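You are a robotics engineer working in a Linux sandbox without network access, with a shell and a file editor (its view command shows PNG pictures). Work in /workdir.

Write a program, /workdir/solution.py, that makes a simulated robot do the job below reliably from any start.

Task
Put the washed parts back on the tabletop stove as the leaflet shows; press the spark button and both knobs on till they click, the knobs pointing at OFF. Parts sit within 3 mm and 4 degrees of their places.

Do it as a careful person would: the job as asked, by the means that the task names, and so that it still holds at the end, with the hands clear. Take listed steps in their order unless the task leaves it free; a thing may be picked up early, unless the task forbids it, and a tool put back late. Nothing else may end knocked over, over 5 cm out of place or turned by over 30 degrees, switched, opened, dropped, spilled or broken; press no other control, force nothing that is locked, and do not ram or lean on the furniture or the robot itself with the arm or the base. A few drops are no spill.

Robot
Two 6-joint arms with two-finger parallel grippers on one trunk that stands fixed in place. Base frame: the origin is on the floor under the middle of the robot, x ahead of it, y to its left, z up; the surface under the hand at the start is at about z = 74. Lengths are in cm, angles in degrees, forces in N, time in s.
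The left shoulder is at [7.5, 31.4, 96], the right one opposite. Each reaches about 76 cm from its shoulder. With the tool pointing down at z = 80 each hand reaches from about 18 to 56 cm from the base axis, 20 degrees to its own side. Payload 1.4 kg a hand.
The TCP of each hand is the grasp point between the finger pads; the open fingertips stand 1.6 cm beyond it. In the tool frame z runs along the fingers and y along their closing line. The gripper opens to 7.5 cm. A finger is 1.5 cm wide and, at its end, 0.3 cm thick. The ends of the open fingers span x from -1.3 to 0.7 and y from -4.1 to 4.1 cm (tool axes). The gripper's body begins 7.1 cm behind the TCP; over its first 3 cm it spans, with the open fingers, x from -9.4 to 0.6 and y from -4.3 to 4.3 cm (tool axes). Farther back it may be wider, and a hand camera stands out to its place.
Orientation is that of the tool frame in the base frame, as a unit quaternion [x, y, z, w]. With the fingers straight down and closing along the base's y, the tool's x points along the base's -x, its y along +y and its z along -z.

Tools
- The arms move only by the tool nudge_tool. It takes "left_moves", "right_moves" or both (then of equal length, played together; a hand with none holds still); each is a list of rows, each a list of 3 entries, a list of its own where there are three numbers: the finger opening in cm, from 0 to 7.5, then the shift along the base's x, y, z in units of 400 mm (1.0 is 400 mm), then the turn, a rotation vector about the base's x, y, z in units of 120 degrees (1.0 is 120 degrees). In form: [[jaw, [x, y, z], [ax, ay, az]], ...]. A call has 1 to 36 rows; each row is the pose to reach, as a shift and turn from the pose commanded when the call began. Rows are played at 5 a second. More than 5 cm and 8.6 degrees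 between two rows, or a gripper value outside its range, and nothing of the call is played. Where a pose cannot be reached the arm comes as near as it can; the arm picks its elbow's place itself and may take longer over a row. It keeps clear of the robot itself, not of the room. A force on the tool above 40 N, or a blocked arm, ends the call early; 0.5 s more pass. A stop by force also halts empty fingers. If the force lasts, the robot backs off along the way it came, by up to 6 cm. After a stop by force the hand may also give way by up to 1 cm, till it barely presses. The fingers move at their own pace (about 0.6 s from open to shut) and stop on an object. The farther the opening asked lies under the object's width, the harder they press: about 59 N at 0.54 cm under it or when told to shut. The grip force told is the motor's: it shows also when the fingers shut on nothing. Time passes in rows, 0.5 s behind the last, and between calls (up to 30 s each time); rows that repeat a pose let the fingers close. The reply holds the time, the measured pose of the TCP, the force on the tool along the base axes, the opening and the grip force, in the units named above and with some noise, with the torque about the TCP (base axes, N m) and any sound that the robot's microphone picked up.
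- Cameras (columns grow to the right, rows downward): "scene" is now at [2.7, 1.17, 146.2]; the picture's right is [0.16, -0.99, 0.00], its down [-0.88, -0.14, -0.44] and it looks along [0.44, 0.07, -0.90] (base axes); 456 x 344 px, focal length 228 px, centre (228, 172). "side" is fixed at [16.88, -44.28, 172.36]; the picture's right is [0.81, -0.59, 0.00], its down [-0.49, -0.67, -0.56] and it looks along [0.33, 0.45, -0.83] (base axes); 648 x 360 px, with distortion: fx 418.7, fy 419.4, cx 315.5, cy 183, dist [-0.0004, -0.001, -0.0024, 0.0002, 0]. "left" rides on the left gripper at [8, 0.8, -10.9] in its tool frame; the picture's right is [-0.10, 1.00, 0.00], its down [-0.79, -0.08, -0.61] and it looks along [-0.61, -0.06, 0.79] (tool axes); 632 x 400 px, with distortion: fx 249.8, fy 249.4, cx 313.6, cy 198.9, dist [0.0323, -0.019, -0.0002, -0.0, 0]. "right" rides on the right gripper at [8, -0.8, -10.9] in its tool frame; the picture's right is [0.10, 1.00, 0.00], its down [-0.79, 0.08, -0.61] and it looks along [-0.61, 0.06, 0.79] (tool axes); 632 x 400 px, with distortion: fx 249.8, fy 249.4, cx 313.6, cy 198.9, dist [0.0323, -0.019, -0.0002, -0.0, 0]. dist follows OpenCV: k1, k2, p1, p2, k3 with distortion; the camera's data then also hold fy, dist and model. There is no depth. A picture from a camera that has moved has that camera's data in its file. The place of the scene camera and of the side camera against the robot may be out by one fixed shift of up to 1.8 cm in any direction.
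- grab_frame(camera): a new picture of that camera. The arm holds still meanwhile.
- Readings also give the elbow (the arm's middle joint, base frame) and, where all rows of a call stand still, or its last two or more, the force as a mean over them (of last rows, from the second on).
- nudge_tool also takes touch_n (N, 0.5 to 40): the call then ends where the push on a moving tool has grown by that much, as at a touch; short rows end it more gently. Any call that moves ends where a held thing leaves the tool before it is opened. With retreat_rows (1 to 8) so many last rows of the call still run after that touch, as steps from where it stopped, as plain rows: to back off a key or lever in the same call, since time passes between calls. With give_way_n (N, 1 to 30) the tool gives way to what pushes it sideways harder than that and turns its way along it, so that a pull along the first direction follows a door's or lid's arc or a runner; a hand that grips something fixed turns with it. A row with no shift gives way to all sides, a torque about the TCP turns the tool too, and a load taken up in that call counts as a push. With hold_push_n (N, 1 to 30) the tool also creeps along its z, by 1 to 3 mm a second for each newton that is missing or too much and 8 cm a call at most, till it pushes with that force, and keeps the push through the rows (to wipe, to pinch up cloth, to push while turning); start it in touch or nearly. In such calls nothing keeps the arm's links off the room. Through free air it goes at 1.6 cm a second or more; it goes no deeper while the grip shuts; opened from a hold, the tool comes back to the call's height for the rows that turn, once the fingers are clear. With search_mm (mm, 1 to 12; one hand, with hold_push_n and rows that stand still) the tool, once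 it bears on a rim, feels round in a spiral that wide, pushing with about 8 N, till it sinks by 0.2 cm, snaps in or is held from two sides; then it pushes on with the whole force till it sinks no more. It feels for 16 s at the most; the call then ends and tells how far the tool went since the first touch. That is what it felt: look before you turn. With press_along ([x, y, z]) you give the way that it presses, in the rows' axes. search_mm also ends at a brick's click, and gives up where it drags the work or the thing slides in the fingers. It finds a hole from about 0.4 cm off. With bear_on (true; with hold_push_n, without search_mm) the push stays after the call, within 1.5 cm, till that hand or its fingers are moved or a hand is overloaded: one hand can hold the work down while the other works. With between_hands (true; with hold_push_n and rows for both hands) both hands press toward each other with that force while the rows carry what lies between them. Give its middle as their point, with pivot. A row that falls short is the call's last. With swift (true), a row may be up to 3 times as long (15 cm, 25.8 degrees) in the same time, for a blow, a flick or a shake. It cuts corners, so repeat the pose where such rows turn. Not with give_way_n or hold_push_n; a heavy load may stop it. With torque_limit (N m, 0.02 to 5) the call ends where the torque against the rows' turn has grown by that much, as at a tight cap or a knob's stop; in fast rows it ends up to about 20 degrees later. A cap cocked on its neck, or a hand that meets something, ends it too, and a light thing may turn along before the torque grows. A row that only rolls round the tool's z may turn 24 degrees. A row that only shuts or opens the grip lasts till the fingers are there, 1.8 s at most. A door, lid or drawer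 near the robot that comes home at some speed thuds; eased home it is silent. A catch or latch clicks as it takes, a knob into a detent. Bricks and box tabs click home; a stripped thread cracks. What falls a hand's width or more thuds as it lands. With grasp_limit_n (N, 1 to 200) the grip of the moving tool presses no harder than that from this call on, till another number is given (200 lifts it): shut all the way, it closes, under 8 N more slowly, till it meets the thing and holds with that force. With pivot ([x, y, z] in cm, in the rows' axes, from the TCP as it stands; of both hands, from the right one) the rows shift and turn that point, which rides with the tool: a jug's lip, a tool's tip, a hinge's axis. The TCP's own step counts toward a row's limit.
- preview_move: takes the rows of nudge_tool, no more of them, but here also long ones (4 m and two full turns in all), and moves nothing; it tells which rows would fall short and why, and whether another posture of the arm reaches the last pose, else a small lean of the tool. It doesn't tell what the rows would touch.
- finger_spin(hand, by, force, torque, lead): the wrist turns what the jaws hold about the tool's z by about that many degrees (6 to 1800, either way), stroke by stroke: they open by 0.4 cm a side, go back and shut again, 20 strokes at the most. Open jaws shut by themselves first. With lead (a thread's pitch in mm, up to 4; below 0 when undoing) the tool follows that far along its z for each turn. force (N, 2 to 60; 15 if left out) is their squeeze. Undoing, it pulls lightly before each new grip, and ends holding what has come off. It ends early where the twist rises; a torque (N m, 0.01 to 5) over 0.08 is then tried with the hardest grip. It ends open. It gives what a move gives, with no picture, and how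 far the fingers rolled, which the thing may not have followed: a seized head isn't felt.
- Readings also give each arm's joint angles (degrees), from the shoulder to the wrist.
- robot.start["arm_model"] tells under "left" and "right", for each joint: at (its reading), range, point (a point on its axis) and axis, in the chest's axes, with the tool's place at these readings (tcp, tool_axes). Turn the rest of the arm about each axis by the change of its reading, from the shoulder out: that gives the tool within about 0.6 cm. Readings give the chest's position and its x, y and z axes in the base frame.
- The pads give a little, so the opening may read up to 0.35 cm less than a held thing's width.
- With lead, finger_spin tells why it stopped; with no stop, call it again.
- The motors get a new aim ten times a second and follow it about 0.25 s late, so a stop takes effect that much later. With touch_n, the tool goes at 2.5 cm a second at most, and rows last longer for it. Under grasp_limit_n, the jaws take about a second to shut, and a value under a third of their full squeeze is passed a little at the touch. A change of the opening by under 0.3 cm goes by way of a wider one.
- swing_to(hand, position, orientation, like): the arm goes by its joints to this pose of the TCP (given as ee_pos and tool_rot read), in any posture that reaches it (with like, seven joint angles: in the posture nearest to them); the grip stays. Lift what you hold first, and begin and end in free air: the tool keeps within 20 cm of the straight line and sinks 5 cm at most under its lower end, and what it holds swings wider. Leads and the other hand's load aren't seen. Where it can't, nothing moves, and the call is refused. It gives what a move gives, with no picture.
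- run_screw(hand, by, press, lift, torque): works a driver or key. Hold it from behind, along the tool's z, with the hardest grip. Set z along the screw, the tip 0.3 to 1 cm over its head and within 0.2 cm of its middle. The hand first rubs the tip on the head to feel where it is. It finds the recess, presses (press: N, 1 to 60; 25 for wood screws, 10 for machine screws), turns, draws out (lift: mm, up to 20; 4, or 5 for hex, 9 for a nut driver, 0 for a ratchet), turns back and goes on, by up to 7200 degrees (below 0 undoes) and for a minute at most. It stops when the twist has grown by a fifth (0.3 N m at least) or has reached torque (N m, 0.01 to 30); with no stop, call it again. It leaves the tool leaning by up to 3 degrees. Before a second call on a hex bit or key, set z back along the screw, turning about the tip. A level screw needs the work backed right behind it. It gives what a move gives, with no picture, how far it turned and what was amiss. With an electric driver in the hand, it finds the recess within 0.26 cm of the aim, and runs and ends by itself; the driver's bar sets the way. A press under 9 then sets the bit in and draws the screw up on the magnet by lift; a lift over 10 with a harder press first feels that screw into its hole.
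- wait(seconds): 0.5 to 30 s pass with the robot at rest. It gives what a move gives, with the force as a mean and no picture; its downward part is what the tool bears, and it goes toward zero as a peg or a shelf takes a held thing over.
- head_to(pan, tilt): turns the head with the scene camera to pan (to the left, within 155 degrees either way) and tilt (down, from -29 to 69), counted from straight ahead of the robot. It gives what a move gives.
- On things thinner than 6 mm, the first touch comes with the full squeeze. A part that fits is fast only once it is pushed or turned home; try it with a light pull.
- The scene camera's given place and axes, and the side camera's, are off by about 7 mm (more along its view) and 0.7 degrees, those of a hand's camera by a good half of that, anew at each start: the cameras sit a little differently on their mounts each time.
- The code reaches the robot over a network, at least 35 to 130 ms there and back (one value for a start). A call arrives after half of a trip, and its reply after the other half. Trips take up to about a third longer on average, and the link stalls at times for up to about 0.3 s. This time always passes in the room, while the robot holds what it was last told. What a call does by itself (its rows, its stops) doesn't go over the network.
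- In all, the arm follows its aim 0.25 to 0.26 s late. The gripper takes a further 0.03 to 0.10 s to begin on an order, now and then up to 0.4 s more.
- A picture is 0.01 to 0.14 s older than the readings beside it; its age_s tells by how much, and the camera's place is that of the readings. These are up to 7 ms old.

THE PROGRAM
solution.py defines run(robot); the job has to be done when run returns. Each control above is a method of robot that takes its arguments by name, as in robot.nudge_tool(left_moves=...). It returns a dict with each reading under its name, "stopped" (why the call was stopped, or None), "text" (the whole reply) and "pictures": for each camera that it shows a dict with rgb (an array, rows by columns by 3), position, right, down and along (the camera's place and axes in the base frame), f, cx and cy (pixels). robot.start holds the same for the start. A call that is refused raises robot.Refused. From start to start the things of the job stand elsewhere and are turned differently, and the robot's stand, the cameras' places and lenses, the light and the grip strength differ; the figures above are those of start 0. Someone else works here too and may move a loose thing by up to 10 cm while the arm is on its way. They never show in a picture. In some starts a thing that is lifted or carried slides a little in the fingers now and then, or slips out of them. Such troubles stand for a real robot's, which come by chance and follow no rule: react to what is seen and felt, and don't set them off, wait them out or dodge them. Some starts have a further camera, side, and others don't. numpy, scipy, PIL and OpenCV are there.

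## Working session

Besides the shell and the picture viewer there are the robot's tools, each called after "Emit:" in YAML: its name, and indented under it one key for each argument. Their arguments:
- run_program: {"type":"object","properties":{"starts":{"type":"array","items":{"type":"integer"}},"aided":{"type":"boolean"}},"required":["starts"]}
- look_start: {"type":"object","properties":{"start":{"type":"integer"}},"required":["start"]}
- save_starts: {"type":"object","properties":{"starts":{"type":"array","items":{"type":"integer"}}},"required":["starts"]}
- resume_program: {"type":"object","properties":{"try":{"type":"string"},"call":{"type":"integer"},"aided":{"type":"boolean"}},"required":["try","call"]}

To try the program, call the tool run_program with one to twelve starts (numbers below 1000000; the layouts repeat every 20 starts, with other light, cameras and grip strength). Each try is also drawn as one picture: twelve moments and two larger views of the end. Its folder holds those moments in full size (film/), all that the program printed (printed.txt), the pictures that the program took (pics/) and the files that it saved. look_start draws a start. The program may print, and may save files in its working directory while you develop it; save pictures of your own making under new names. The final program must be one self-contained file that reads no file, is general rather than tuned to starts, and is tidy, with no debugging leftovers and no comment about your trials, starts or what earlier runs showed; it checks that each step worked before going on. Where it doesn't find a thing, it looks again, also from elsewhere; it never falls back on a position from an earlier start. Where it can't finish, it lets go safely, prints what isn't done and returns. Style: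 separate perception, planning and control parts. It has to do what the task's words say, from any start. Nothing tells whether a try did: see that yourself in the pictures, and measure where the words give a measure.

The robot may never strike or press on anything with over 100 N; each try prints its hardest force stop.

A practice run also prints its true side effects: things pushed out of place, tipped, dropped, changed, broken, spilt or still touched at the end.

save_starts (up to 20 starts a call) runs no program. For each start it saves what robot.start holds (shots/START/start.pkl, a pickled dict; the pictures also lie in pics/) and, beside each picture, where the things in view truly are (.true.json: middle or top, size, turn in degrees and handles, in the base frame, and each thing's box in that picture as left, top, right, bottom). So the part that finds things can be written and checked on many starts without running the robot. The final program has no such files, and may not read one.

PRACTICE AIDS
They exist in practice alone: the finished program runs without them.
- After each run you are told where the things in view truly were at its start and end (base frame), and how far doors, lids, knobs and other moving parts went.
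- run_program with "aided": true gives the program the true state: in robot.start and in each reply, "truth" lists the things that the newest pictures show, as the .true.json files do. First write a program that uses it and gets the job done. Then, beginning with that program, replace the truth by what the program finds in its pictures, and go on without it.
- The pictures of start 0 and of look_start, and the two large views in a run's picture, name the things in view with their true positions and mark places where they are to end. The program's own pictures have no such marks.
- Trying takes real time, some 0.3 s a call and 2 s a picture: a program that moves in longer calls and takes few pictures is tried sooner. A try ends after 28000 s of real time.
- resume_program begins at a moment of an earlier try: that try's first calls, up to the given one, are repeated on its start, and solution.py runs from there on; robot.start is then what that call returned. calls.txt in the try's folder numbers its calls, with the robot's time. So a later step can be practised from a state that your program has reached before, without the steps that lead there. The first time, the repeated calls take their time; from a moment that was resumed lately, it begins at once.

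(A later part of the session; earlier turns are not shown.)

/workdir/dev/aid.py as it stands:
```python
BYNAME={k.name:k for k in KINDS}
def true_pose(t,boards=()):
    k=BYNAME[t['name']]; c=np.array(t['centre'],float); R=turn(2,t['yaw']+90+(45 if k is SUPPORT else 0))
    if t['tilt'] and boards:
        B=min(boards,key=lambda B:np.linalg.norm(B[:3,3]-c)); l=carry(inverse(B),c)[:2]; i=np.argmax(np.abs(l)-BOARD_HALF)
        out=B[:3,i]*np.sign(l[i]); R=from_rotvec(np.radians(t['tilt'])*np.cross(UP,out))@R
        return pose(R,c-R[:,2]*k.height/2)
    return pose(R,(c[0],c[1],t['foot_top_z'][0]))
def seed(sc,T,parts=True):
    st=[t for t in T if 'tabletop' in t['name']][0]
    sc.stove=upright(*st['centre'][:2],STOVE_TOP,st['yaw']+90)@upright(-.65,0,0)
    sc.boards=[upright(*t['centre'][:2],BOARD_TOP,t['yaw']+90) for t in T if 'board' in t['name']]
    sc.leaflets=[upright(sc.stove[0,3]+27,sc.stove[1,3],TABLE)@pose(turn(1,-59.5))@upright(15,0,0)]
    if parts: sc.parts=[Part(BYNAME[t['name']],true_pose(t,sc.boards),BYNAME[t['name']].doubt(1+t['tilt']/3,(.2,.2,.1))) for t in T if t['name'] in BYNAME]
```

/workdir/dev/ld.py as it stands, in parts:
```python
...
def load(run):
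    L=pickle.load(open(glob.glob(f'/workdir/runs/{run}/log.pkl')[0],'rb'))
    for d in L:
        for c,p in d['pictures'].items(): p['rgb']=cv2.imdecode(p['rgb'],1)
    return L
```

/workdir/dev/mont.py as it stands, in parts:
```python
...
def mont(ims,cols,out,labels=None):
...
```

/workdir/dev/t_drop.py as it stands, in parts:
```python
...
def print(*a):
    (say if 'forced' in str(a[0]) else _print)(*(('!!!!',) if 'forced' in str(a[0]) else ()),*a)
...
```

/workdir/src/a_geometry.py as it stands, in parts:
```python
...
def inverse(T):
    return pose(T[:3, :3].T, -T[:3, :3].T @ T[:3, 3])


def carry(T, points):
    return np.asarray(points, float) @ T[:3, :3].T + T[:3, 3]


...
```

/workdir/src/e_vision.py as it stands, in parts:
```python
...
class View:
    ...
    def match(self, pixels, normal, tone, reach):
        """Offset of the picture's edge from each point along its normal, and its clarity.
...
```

Emit:
run_program:
  starts: [4,6,8,11,13,14,15,16]
  aided: true

```text
start 4: the program ran to its end; ended at 2520 s after 1186 calls; force stops 0; side effects: none; picture: runs/031_start4/film.png
truly, at the start (base frame, cm): tabletop stove middle [42.9, 2.3, 78.3], turned -88.0 degrees; drip pan middle [55.9, 43.8, 75.3], turned -88.0 degrees; pan support middle [36.6, 43.0, 77.3], turned -88.0 degrees; large burner head middle [60.5, 29.3, 75.7], turned -88.0 degrees; large flame ring middle [50.6, -23.2, 75.2], turned -90.0 degrees; large burner cap middle [42.5, 28.5, 75.3], turned -88.0 degrees; drip pan middle [57.0, -45.1, 75.3], turned 44.0 degrees; pan support middle [38.0, -39.1, 77.3], turned 88.0 degrees; small burner head middle [59.0, -29.8, 75.7], turned 5.0 degrees; small flame ring middle [51.5, 28.9, 75.2], turned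 -88.0 degrees; small burner cap middle [38.7, -24.9, 75.3], turned -169.0 degrees; stove knob middle [33.9, 30.4, 76.0], turned 140.0 degrees; stove knob middle [30.4, -24.9, 76.0], turned -126.0 degrees; spark button middle [49.0, -29.0, 75.6], turned -89.0 degrees; teal draining board middle [46.7, 37.7, 74.3], turned -88.0 degrees; green draining board middle [46.1, -32.2, 74.3], turned -90.0 degrees
truly, at the end (base frame, cm): tabletop stove middle [42.9, 2.3, 78.3], turned -88.0 degrees; drip pan middle [45.8, 11.8, 81.3], turned -79.0 degrees; pan support middle [45.9, 11.8, 83.6], turned -88.0 degrees; large burner head middle [45.9, 11.8, 82.5], turned 149.0 degrees; large flame ring middle [45.9, 11.8, 83.6], turned 26.0 degrees; large burner cap middle [45.9, 11.9, 84.4], turned -168.0 degrees; drip pan middle [46.4, -7.2, 81.3], turned 54.0 degrees; pan support middle [44.8, -34.8, 77.3], turned 159.0 degrees; small burner head middle [46.5, -7.1, 82.5], turned 81.0 degrees; small flame ring middle [46.4, -7.1, 83.6], turned -39.0 degrees; small burner cap middle [46.4, -7.1, 84.4], turned -31.0 degrees; stove knob middle [33.9, 30.4, 76.0], turned 140.0 degrees; stove knob middle [30.4, -24.9, 76.0], turned -126.0 degrees; spark button middle [49.0, -29.0, 75.6], turned -89.0 degrees; teal draining board middle [46.7, 37.7, 74.3], turned -88.0 degrees; green draining board middle [46.1, -32.2, 74.3], turned -90.0 degrees
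[130] the drip pan is not where it was; trying again
[208] the drip pan is not where it was; trying again
[340] the drip pan is not where it was; trying again
[449] the drip pan is not where it was; trying again
[1186] no pan support was found
[1187] Not done: right pan support, left stove knob, right stove knob, spark button.

start 6: the program ran to its end; ended at 1143 s after 520 calls; force stops 0; side effects: none; picture: runs/031_start6/film.png
truly, at the start (base frame, cm): tabletop stove middle [45.7, 13.0, 78.3], turned -90.0 degrees; drip pan middle [55.6, 53.4, 75.3], turned -92.0 degrees; pan support middle [36.3, 54.0, 77.3], turned -92.0 degrees; large burner head middle [59.1, 38.6, 75.7], turned -92.0 degrees; large flame ring middle [46.8, -11.5, 75.2], turned -48.0 degrees; large burner cap middle [41.1, 39.2, 75.3], turned -92.0 degrees; drip pan middle [57.5, -35.3, 75.3], turned 93.0 degrees; pan support middle [34.7, -28.2, 77.3], turned 10.0 degrees; small burner head middle [59.6, -13.2, 75.7], turned -90.0 degrees; small flame ring middle [50.1, 38.9, 75.2], turned -92.0 degrees; small burner cap middle [70.6, -12.6, 74.7], turned -168.0 degrees; stove knob middle [33.7, 43.5, 76.0], turned -162.0 degrees; stove knob middle [35.7, -13.8, 76.0], turned -110.0 degrees; spark button middle [45.5, -23.7, 75.6], turned 91.0 degrees; teal draining board middle [45.9, 48.0, 74.3], turned -92.0 degrees; green draining board middle [46.1, -22.2, 74.3], turned -90.0 degrees
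truly, at the end (base frame, cm): tabletop stove middle [45.6, 13.0, 78.3], turned -90.0 degrees; drip pan middle [49.0, 22.5, 81.3], turned -86.0 degrees; pan support middle [36.3, 54.0, 77.3], turned -92.0 degrees; large burner head middle [59.1, 38.6, 75.7], turned -92.0 degrees; large flame ring middle [46.8, -11.5, 75.2], turned -48.0 degrees; large burner cap middle [41.1, 39.2, 75.3], turned -92.0 degrees; drip pan middle [53.0, -16.4, 76.7], turned 94.0 degrees; pan support middle [34.7, -28.2, 77.3], turned 10.0 degrees; small burner head middle [59.6, -13.2, 75.7], turned -90.0 degrees; small flame ring middle [50.1, 38.9, 75.2], turned -92.0 degrees; small burner cap middle [70.6, -12.6, 74.7], turned -168.0 degrees; stove knob middle [33.7, 43.5, 76.0], turned -162.0 degrees; stove knob middle [35.7, -13.8, 76.0], turned -110.0 degrees; spark button middle [45.5, -23.7, 75.6], turned 91.0 degrees; teal draining board middle [45.9, 48.0, 74.3], turned -92.0 degrees; green draining board middle [46.1, -22.2, 74.3], turned -90.0 degrees
[277] the drip pan is not where it was; trying again
[520] no drip pan was found
[521] Not done: right drip pan, left large burner head, right small burner head, left large flame ring, right small flame ring, left large burner cap, right small burner cap, left pan support, right pan support, left stove knob, right stove knob, spark button.

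start 8: the program ran to its end; ended at 1331 s after 735 calls; force stops 0; side effects: none; picture: runs/031_start8/film.png
truly, at the start (base frame, cm): tabletop stove middle [40.6, 8.0, 78.3], turned -90.0 degrees; drip pan middle [50.6, 48.9, 75.3], turned -90.0 degrees; pan support middle [31.3, 48.9, 77.3], turned -90.0 degrees; large burner head middle [54.6, 34.2, 75.7], turned -90.0 degrees; large flame ring middle [43.0, -38.9, 75.2], turned 28.0 degrees; large burner cap middle [36.6, 34.2, 75.3], turned -90.0 degrees; drip pan middle [60.2, -35.0, 75.2], turned -61.0 degrees; pan support middle [28.7, -29.4, 77.3], turned -5.0 degrees; small burner head middle [58.4, -17.4, 75.7], turned -176.0 degrees; small flame ring middle [45.6, 34.2, 75.2], turned -90.0 degrees; small burner cap middle [46.1, -22.5, 75.3], turned -83.0 degrees; stove knob middle [24.0, 35.0, 76.0], turned 66.0 degrees; stove knob middle [38.2, -14.9, 76.0], turned -120.0 degrees; spark button middle [41.1, -30.0, 75.6], turned 102.0 degrees; green draining board middle [41.1, -27.2, 74.3], turned -90.0 degrees; teal draining board middle [41.1, 43.2, 74.3], turned -90.0 degrees
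truly, at the end (base frame, cm): tabletop stove middle [40.6, 8.0, 78.3], turned -90.0 degrees; drip pan middle [44.1, 17.5, 81.3], turned -178.0 degrees; pan support middle [39.5, 33.3, 80.2], turned -141.0 degrees; large burner head middle [44.0, 17.4, 82.5], turned -171.0 degrees; large flame ring middle [44.1, 17.4, 83.6], turned -143.0 degrees; large burner cap middle [44.1, 17.5, 84.4], turned -78.0 degrees; drip pan middle [43.9, -1.5, 81.3], turned 57.0 degrees; pan support middle [44.1, 17.4, 83.6], turned 0.0 degrees; small burner head middle [43.9, -1.5, 82.5], turned -145.0 degrees; small flame ring middle [43.9, -1.5, 83.6], turned 180.0 degrees; small burner cap middle [43.9, -1.6, 84.4], turned 68.0 degrees; stove knob middle [24.0, 35.0, 76.0], turned 66.0 degrees; stove knob middle [38.2, -14.9, 76.0], turned -120.0 degrees; spark button middle [41.1, -30.0, 75.6], turned 102.0 degrees; teal draining board middle [41.1, 43.2, 74.3], turned -90.0 degrees; green draining board middle [41.1, -27.2, 74.3], turned -90.0 degrees
[79] the drip pan is not where it was; trying again
[735] no pan support was found
[736] Not done: right pan support, left stove knob, right stove knob, spark button.

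start 11: the program ran to its end; ended at 1393 s after 743 calls; force stops 0; side effects: none; picture: runs/031_start11/film.png
truly, at the start (base frame, cm): tabletop stove middle [40.6, 8.0, 78.3], turned -90.0 degrees; drip pan middle [51.6, 48.1, 75.3], turned -92.0 degrees; pan support middle [32.3, 48.7, 77.3], turned -92.0 degrees; large burner head middle [55.1, 33.2, 75.7], turned -92.0 degrees; large flame ring middle [45.6, -18.2, 75.2], turned -90.0 degrees; large burner cap middle [37.1, 33.8, 75.3], turned -92.0 degrees; drip pan middle [58.8, -33.7, 75.3], turned -156.0 degrees; pan support middle [31.3, -32.9, 77.3], turned -90.0 degrees; small burner head middle [43.0, -34.4, 75.7], turned 94.0 degrees; small flame ring middle [46.1, 33.5, 75.2], turned -92.0 degrees; small burner cap middle [60.5, -20.3, 74.7], turned 1.0 degrees; stove knob middle [24.6, 31.0, 76.0], turned 147.0 degrees; stove knob middle [28.8, -14.5, 76.0], turned 97.0 degrees; spark button middle [44.9, -29.3, 75.6], turned 71.0 degrees; green draining board middle [41.1, -27.2, 74.3], turned -90.0 degrees; teal draining board middle [41.9, 42.7, 74.3], turned -92.0 degrees
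truly, at the end (base frame, cm): tabletop stove middle [40.6, 8.0, 78.3], turned -90.0 degrees; drip pan middle [43.9, 17.5, 81.3], turned -93.0 degrees; pan support middle [44.0, 17.4, 83.6], turned -90.0 degrees; large burner head middle [44.0, 17.4, 82.5], turned 148.0 degrees; large flame ring middle [44.0, 17.4, 83.6], turned -60.0 degrees; large burner cap middle [44.0, 17.4, 84.4], turned 123.0 degrees; drip pan middle [44.1, -1.5, 81.3], turned -78.0 degrees; pan support middle [39.4, -16.5, 80.4], turned -36.0 degrees; small burner head middle [44.1, -1.5, 82.5], turned 70.0 degrees; small flame ring middle [44.1, -1.5, 83.6], turned 108.0 degrees; small burner cap middle [44.1, -1.4, 84.4], turned 57.0 degrees; stove knob middle [24.6, 31.0, 76.0], turned 147.0 degrees; stove knob middle [28.8, -14.5, 76.0], turned 97.0 degrees; spark button middle [44.9, -29.3, 75.6], turned 71.0 degrees; teal draining board middle [41.9, 42.7, 74.3], turned -92.0 degrees; green draining board middle [41.1, -27.2, 74.3], turned -90.0 degrees
[286] the small flame ring has slipped from the fingers; trying again
[743] no pan support was found
[744] Not done: right pan support, left stove knob, right stove knob, spark button.

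start 13: the program ran to its end; ended at 758 s after 338 calls; force stops 0; side effects: none; picture: runs/031_start13/film.png
truly, at the start (base frame, cm): tabletop stove middle [35.7, 3.0, 78.3], turned -90.0 degrees; drip pan middle [46.9, 44.0, 75.3], turned -89.0 degrees; pan support middle [27.6, 43.6, 77.3], turned -89.0 degrees; large burner head middle [51.2, 29.4, 75.7], turned -89.0 degrees; large flame ring middle [29.1, -24.2, 75.2], turned -125.0 degrees; large burner cap middle [33.2, 29.0, 75.3], turned -89.0 degrees; drip pan middle [44.2, -39.2, 75.3], turned -92.0 degrees; pan support middle [27.8, -46.8, 77.3], turned 84.0 degrees; small burner head middle [57.6, -36.0, 75.1], turned 126.0 degrees; small flame ring middle [42.2, 29.2, 75.2], turned -89.0 degrees; small burner cap middle [21.3, -20.2, 75.3], turned 79.0 degrees; stove knob middle [24.5, 31.6, 76.0], turned -10.0 degrees; stove knob middle [21.0, -26.9, 76.0], turned -72.0 degrees; spark button middle [34.9, -31.4, 75.6], turned -92.0 degrees; green draining board middle [34.9, -33.2, 74.3], turned -92.0 degrees; teal draining board middle [37.5, 38.1, 74.3], turned -89.0 degrees
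truly, at the end (base frame, cm): tabletop stove middle [35.6, 3.0, 78.3], turned -90.0 degrees; drip pan middle [43.4, 29.3, 76.9], turned -105.0 degrees; pan support middle [27.6, 43.6, 77.3], turned -89.0 degrees; large burner head middle [51.2, 29.4, 75.7], turned -89.0 degrees; large flame ring middle [29.1, -24.2, 75.2], turned -125.0 degrees; large burner cap middle [33.2, 29.0, 75.3], turned -89.0 degrees; drip pan middle [39.0, 12.6, 81.3], turned -88.0 degrees; pan support middle [27.8, -46.8, 77.3], turned 84.0 degrees; small burner head middle [57.6, -36.0, 75.1], turned 126.0 degrees; small flame ring middle [42.2, 29.2, 75.2], turned -89.0 degrees; small burner cap middle [21.3, -20.2, 75.3], turned 79.0 degrees; stove knob middle [24.5, 31.6, 76.0], turned -10.0 degrees; stove knob middle [21.0, -26.9, 76.0], turned -72.0 degrees; spark button middle [34.9, -31.4, 75.6], turned -92.0 degrees; teal draining board middle [37.5, 38.1, 74.3], turned -89.0 degrees; green draining board middle [34.9, -33.2, 74.3], turned -92.0 degrees
[338] no drip pan was found
[339] Not done: right drip pan, left large burner head, right small burner head, left large flame ring, right small flame ring, left large burner cap, right small burner cap, left pan support, right pan support, left stove knob, right stove knob, spark button.

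start 14: the program ran to its end; ended at 683 s after 310 calls; force stops 0; side effects: none; picture: runs/031_start14/film.png
truly, at the start (base frame, cm): tabletop stove middle [45.7, 8.0, 78.3], turned -90.0 degrees; drip pan middle [55.6, 48.9, 75.3], turned -90.0 degrees; pan support middle [36.3, 48.9, 77.3], turned -90.0 degrees; large burner head middle [59.6, 34.2, 75.7], turned -90.0 degrees; large flame ring middle [50.8, -16.8, 75.2], turned -18.0 degrees; large burner cap middle [41.6, 34.2, 75.3], turned -90.0 degrees; drip pan middle [58.5, -34.4, 75.3], turned -13.0 degrees; pan support middle [34.7, -36.6, 77.3], turned 16.0 degrees; small burner head middle [64.9, -18.4, 75.5], turned -46.0 degrees; small flame ring middle [50.6, 34.2, 75.2], turned -90.0 degrees; small burner cap middle [41.6, -18.2, 75.3], turned -90.0 degrees; stove knob middle [28.9, 36.0, 76.0], turned 167.0 degrees; stove knob middle [34.4, -16.7, 76.0], turned 18.0 degrees; spark button middle [46.1, -25.4, 75.6], turned -90.0 degrees; green draining board middle [46.1, -27.2, 74.3], turned -90.0 degrees; teal draining board middle [46.1, 43.2, 74.3], turned -90.0 degrees
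truly, at the end (base frame, cm): tabletop stove middle [45.6, 8.0, 78.3], turned -90.0 degrees; drip pan middle [49.0, 17.6, 81.3], turned -117.0 degrees; pan support middle [36.3, 48.9, 77.3], turned -90.0 degrees; large burner head middle [59.6, 34.2, 75.7], turned -90.0 degrees; large flame ring middle [50.8, -16.8, 75.2], turned -18.0 degrees; large burner cap middle [41.6, 34.2, 75.3], turned -90.0 degrees; drip pan middle [54.2, -19.4, 76.3], turned 5.0 degrees; pan support middle [34.7, -36.6, 77.3], turned 16.0 degrees; small burner head middle [64.9, -18.4, 75.5], turned -46.0 degrees; small flame ring middle [50.6, 34.2, 75.2], turned -90.0 degrees; small burner cap middle [41.6, -18.2, 75.3], turned -90.0 degrees; stove knob middle [28.9, 36.0, 76.0], turned 167.0 degrees; stove knob middle [34.4, -16.7, 76.0], turned 18.0 degrees; spark button middle [46.1, -25.4, 75.6], turned -90.0 degrees; teal draining board middle [46.1, 43.2, 74.3], turned -90.0 degrees; green draining board middle [46.1, -27.2, 74.3], turned -90.0 degrees
[310] no drip pan was found
[311] Not done: right drip pan, left large burner head, right small burner head, left large flame ring, right small flame ring, left large burner cap, right small burner cap, left pan support, right pan support, left stove knob, right stove knob, spark button.

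start 15: the program ran to its end; ended at 667 s after 298 calls; force stops 0; side effects: none; picture: runs/031_start15/film.png
truly, at the start (base frame, cm): tabletop stove middle [45.7, 8.0, 78.3], turned -90.0 degrees; drip pan middle [55.6, 48.9, 75.3], turned -90.0 degrees; pan support middle [36.3, 48.9, 77.3], turned -90.0 degrees; large burner head middle [59.6, 34.2, 75.7], turned -90.0 degrees; large flame ring middle [50.6, -18.2, 75.2], turned -90.0 degrees; large burner cap middle [41.6, 34.2, 75.3], turned -90.0 degrees; drip pan middle [54.0, -37.7, 75.3], turned 10.0 degrees; pan support middle [36.3, -32.9, 77.3], turned -90.0 degrees; small burner head middle [69.3, -30.0, 75.1], turned 126.0 degrees; small flame ring middle [50.6, 34.2, 75.2], turned -90.0 degrees; small burner cap middle [41.6, -18.2, 75.3], turned -90.0 degrees; stove knob middle [33.1, 36.7, 76.0], turned 137.0 degrees; stove knob middle [27.9, -19.1, 75.9], turned 14.0 degrees; spark button middle [36.5, -20.8, 75.6], turned -16.0 degrees; green draining board middle [46.1, -27.2, 74.3], turned -90.0 degrees; teal draining board middle [46.1, 43.2, 74.3], turned -90.0 degrees
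truly, at the end (base frame, cm): tabletop stove middle [45.7, 8.0, 78.3], turned -90.0 degrees; drip pan middle [51.4, 35.7, 76.7], turned -120.0 degrees; pan support middle [36.3, 48.9, 77.3], turned -90.0 degrees; large burner head middle [59.6, 34.2, 75.7], turned -90.0 degrees; large flame ring middle [50.6, -18.2, 75.2], turned -90.0 degrees; large burner cap middle [41.6, 34.2, 75.3], turned -90.0 degrees; drip pan middle [49.0, 17.5, 81.3], turned 44.0 degrees; pan support middle [36.3, -32.9, 77.3], turned -90.0 degrees; small burner head middle [69.3, -30.0, 75.1], turned 126.0 degrees; small flame ring middle [50.6, 34.2, 75.2], turned -90.0 degrees; small burner cap middle [41.6, -18.2, 75.3], turned -90.0 degrees; stove knob middle [33.1, 36.7, 76.0], turned 137.0 degrees; stove knob middle [27.9, -19.1, 75.9], turned 14.0 degrees; spark button middle [36.5, -20.8, 75.6], turned -16.0 degrees; teal draining board middle [46.1, 43.2, 74.3], turned -90.0 degrees; green draining board middle [46.1, -27.2, 74.3], turned -90.0 degrees
[298] no drip pan was found
[299] Not done: right drip pan, left large burner head, right small burner head, left large flame ring, right small flame ring, left large burner cap, right small burner cap, left pan support, right pan support, left stove knob, right stove knob, spark button.

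start 16: the program ran to its end; ended at 1335 s after 740 calls; force stops 0; side effects: none; picture: runs/031_start16/film.png
truly, at the start (base frame, cm): tabletop stove middle [50.7, 8.0, 78.3], turned -90.0 degrees; drip pan middle [60.6, 48.9, 75.3], turned -90.0 degrees; pan support middle [41.3, 48.9, 77.3], turned -90.0 degrees; large burner head middle [64.6, 34.2, 75.7], turned -90.0 degrees; large flame ring middle [73.9, -16.8, 74.6], turned 160.0 degrees; large burner cap middle [46.6, 34.2, 75.3], turned -90.0 degrees; drip pan middle [58.6, -39.6, 75.3], turned 11.0 degrees; pan support middle [40.6, -37.3, 77.3], turned -178.0 degrees; small burner head middle [64.6, -18.2, 75.7], turned -90.0 degrees; small flame ring middle [55.6, 34.2, 75.2], turned -90.0 degrees; small burner cap middle [57.8, -18.6, 75.3], turned 132.0 degrees; stove knob middle [37.6, 34.2, 76.0], turned -90.0 degrees; stove knob middle [33.4, -9.9, 75.4], turned -15.0 degrees; spark button middle [51.3, -20.1, 75.6], turned 1.0 degrees; green draining board middle [51.1, -27.2, 74.3], turned -90.0 degrees; teal draining board middle [51.1, 43.2, 74.3], turned -90.0 degrees
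truly, at the end (base frame, cm): tabletop stove middle [50.7, 8.0, 78.3], turned -90.0 degrees; drip pan middle [54.0, 17.5, 81.3], turned -84.0 degrees; pan support middle [54.0, 17.5, 83.6], turned 180.0 degrees; large burner head middle [54.1, 17.5, 82.5], turned -91.0 degrees; large flame ring middle [54.1, 17.4, 83.6], turned -148.0 degrees; large burner cap middle [54.0, 17.4, 84.4], turned -20.0 degrees; drip pan middle [54.1, -1.6, 81.3], turned 77.0 degrees; pan support middle [50.5, -14.8, 81.0], turned -111.0 degrees; small burner head middle [53.9, -1.5, 82.5], turned 10.0 degrees; small flame ring middle [53.9, -1.5, 83.6], turned -54.0 degrees; small burner cap middle [54.0, -1.5, 84.4], turned 42.0 degrees; stove knob middle [37.6, 34.2, 76.0], turned -90.0 degrees; stove knob middle [33.4, -9.9, 75.4], turned -15.0 degrees; spark button middle [51.3, -20.1, 75.6], turned 1.0 degrees; teal draining board middle [51.1, 43.2, 74.3], turned -90.0 degrees; green draining board middle [51.1, -27.2, 74.3], turned -90.0 degrees
[207] the right hand did not get through; trying again
[209] the right hand did not get through; trying again
[211] the right hand did not get through; trying again
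[213] the right hand did not get through; trying again
[215] the right hand did not get through; trying again
[217] the right hand did not get through; trying again
[397] the small burner cap cannot be put down as it is held; trying again
[740] no pan support was found
[741] Not done: right pan support, left stove knob, right stove knob, spark button.
```

```bash
cd /workdir; ls runs/031_start4/film | tail -4; cat > dev/u9.py <<'EOF'
"""for each forced drop: where the part came to lie"""
exec(open('/workdir/dev/u3.py').read())
import re
ims=[];lab=[]
for run in sys.argv[1:]:
    L=pickle.load(open(f'runs/{run}/log.pkl','rb')); txt=open(f'runs/{run}/dev.txt').read().split('\n'); k=0; out=[]
    for line in txt:
        m=re.match(r'\s+(pic|call) (\d+)',line)
        if m: k=int(m[2])
        m=re.search(r'forced drop of (.*) at \[(.*)\]',line)
        if not m: continue
        p=np.array(m[2].split(),float)
        for j in range(k+2,len(L)):
            if L[j]['tag']!='grab_frame': continue
            c=[t for t in L[j].get('truth') or [] if t['name']==m[1] and np.hypot(*(t['centre']-p)[:2])<12]
            if c: t=min(c,key=lambda t:np.hypot(*(t['centre']-p)[:2])); out.append('%s@%d z%.0f>%.1f t%d'%(m[1].split()[-1][:4],k,p[2],t['foot_top_z'][0],t['tilt'])); break
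        else: out.append(m[1].split()[-1]+'@%d far'%k)
    print(run[4:],' | '.join(out))
    best=None
    for j in range(len(L)-100,len(L)):
        n=L[j].get('note')
        if not n: continue
        p=dict(L[j]['pictures'][n['hand']]); q=carry(inverse(n['camera']),t['centre'])
        if q[2]>0 and abs(q[0]/q[2])<.6 and -.55<q[1]/q[2]<-.05 and (best is None or q[2]<best[0]): best=(q[2],j,p,q)
    if best:
        _,j,p,q=best; im=cv2.imdecode(p['rgb'],1)[...,::-1]; u=q[:2]/q[2]*250+[314,199]; h=250*13/q[2]
        ims.append(cv2.warpAffine(im,np.array([[-h/200,0,u[0]+h],[0,-h/200,u[1]+h]]),(400,400),flags=cv2.INTER_CUBIC|cv2.WARP_INVERSE_MAP)); lab.append(f'{run[4:]} {j}')
mont(ims,4,'v/a.png',lab)
EOF
python dev/u9.py 031_start{4,6,8,11,13,14,15,16}
```

```text
08_1342s.png
09_1652s.png
10_2260s.png
11_2520s.png
start4 pan@39 z86>75.8 t1 | pan@79 z83>74.3 t16 | head@632 z85>80.6 t0 | head@666 z80>74.6 t0 | ring@702 z87>80.8 t25 | ring@757 z87>80.7 t17 | cap@794 z81>74.6 t0 | cap@828 z82>74.6 t0 | supp@864 z81>74.6 t0 | support@902 far
start6 pan@38 z82>74.6 t0 | pan@91 z85>74.1 t11
start8 pan@47 z81>74.6 t0 | pan@91 z92>73.9 t3 | head@130 z82>74.6 t0 | head@166 z84>74.6 t0 | ring@206 z80>74.6 t0 | ring@259 z82>74.6 t0 | cap@294 z84>74.6 t180 | cap@363 z86>80.0 t21 | supp@401 z88>73.2 t29
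start11 pan@48 z81>74.6 t0 | pan@92 z81>74.6 t0 | head@133 z85>80.4 t5 | head@167 z81>74.6 t0 | ring@202 z85>80.3 t19 | ring@237 z86>74.6 t180 | cap@321 z84>74.6 t0 | cap@381 z81>74.6 t0 | supp@418 z81>74.6 t0 | supp@459 z88>73.1 t31
start13 pan@36 z85>75.5 t5
start14 pan@37 z82>74.6 t0 | pan@72 z86>74.1 t8
start15 pan@45 z87>74.0 t12
start16 pan@46 z81>74.6 t0 | pan@87 z80>74.6 t0 | head@132 z82>74.6 t0 | head@167 z85>80.6 t0 | ring@203 far | ring@270 z87>80.9 t17 | cap@308 z87>79.9 t24 | cap@345 z85>74.6 t180 | supp@440 z83>74.6 t0 | supp@475 z90>73.5 t40
```

View /workdir/v/a.png

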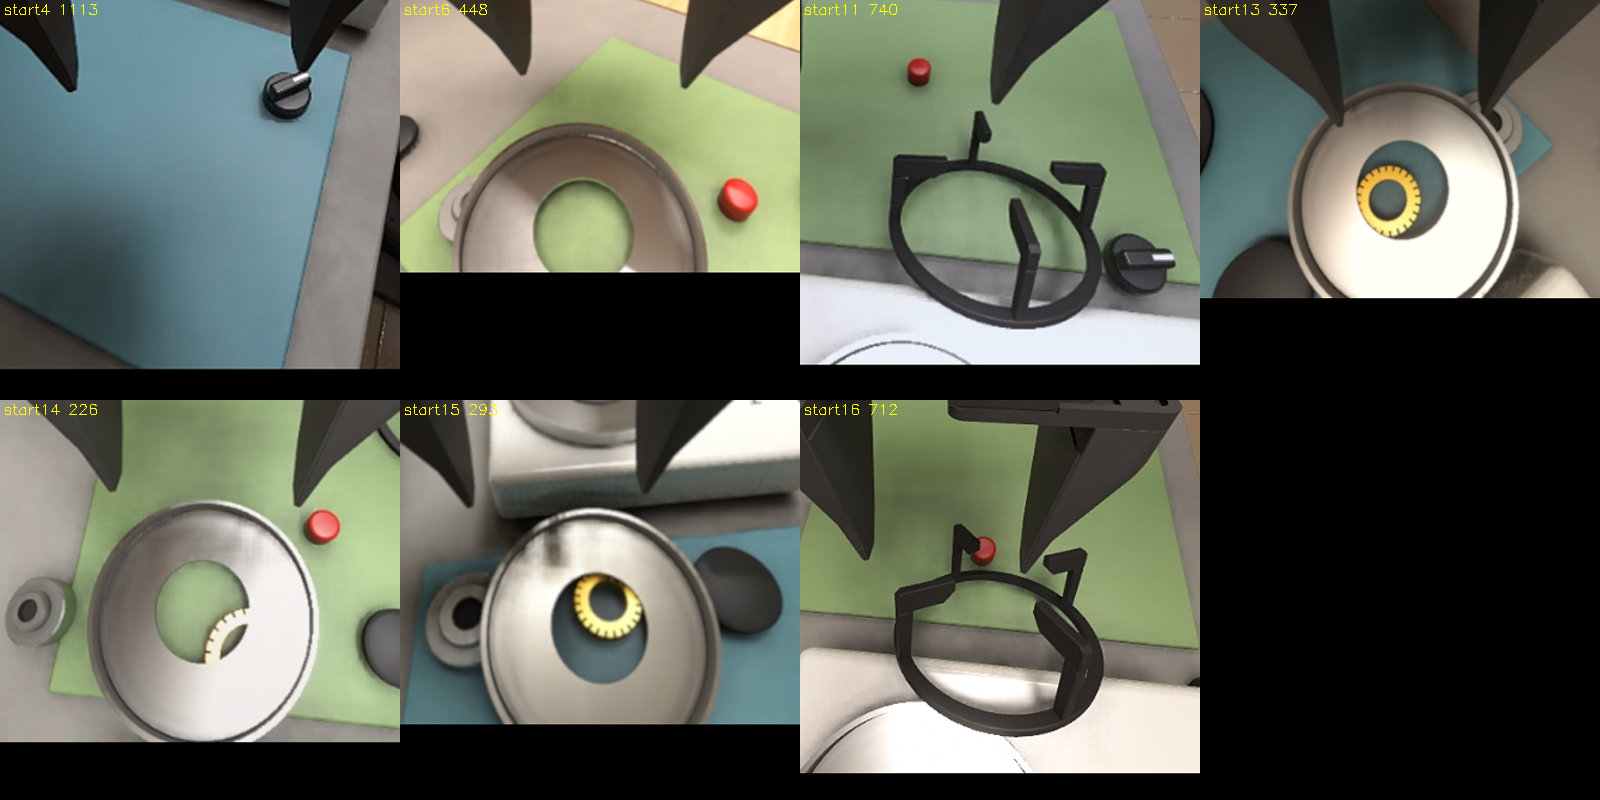

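```bash
cd /workdir && ls && wc -l src/*.py && ls runs | tail -30
```

```text
dev
dev.txt
pics
runs
shots
solution.py
src
start0
v
   122 src/a_geometry.py
   188 src/b_shapes.py
   290 src/c_models.py
   128 src/d_arm.py
   274 src/e_vision.py
   235 src/f1_scene.py
   171 src/f2_search.py
   384 src/g_planning.py
   111 src/h_control.py
   437 src/i_job.py
  2340 total
027_start84
027_start92
028_start1000
028_start1001
028_start1002
028_start1003
028_start1004
028_start1005
028_start1006
028_start1007
028_start1008
028_start1009
028_start1010
028_start1011
029_start0
029_start2
030_start1
030_start12
030_start3
030_start5
030_start7
030_start9
031_start11
031_start13
031_start14
031_start15
031_start16
031_start4
031_start6
031_start8
```

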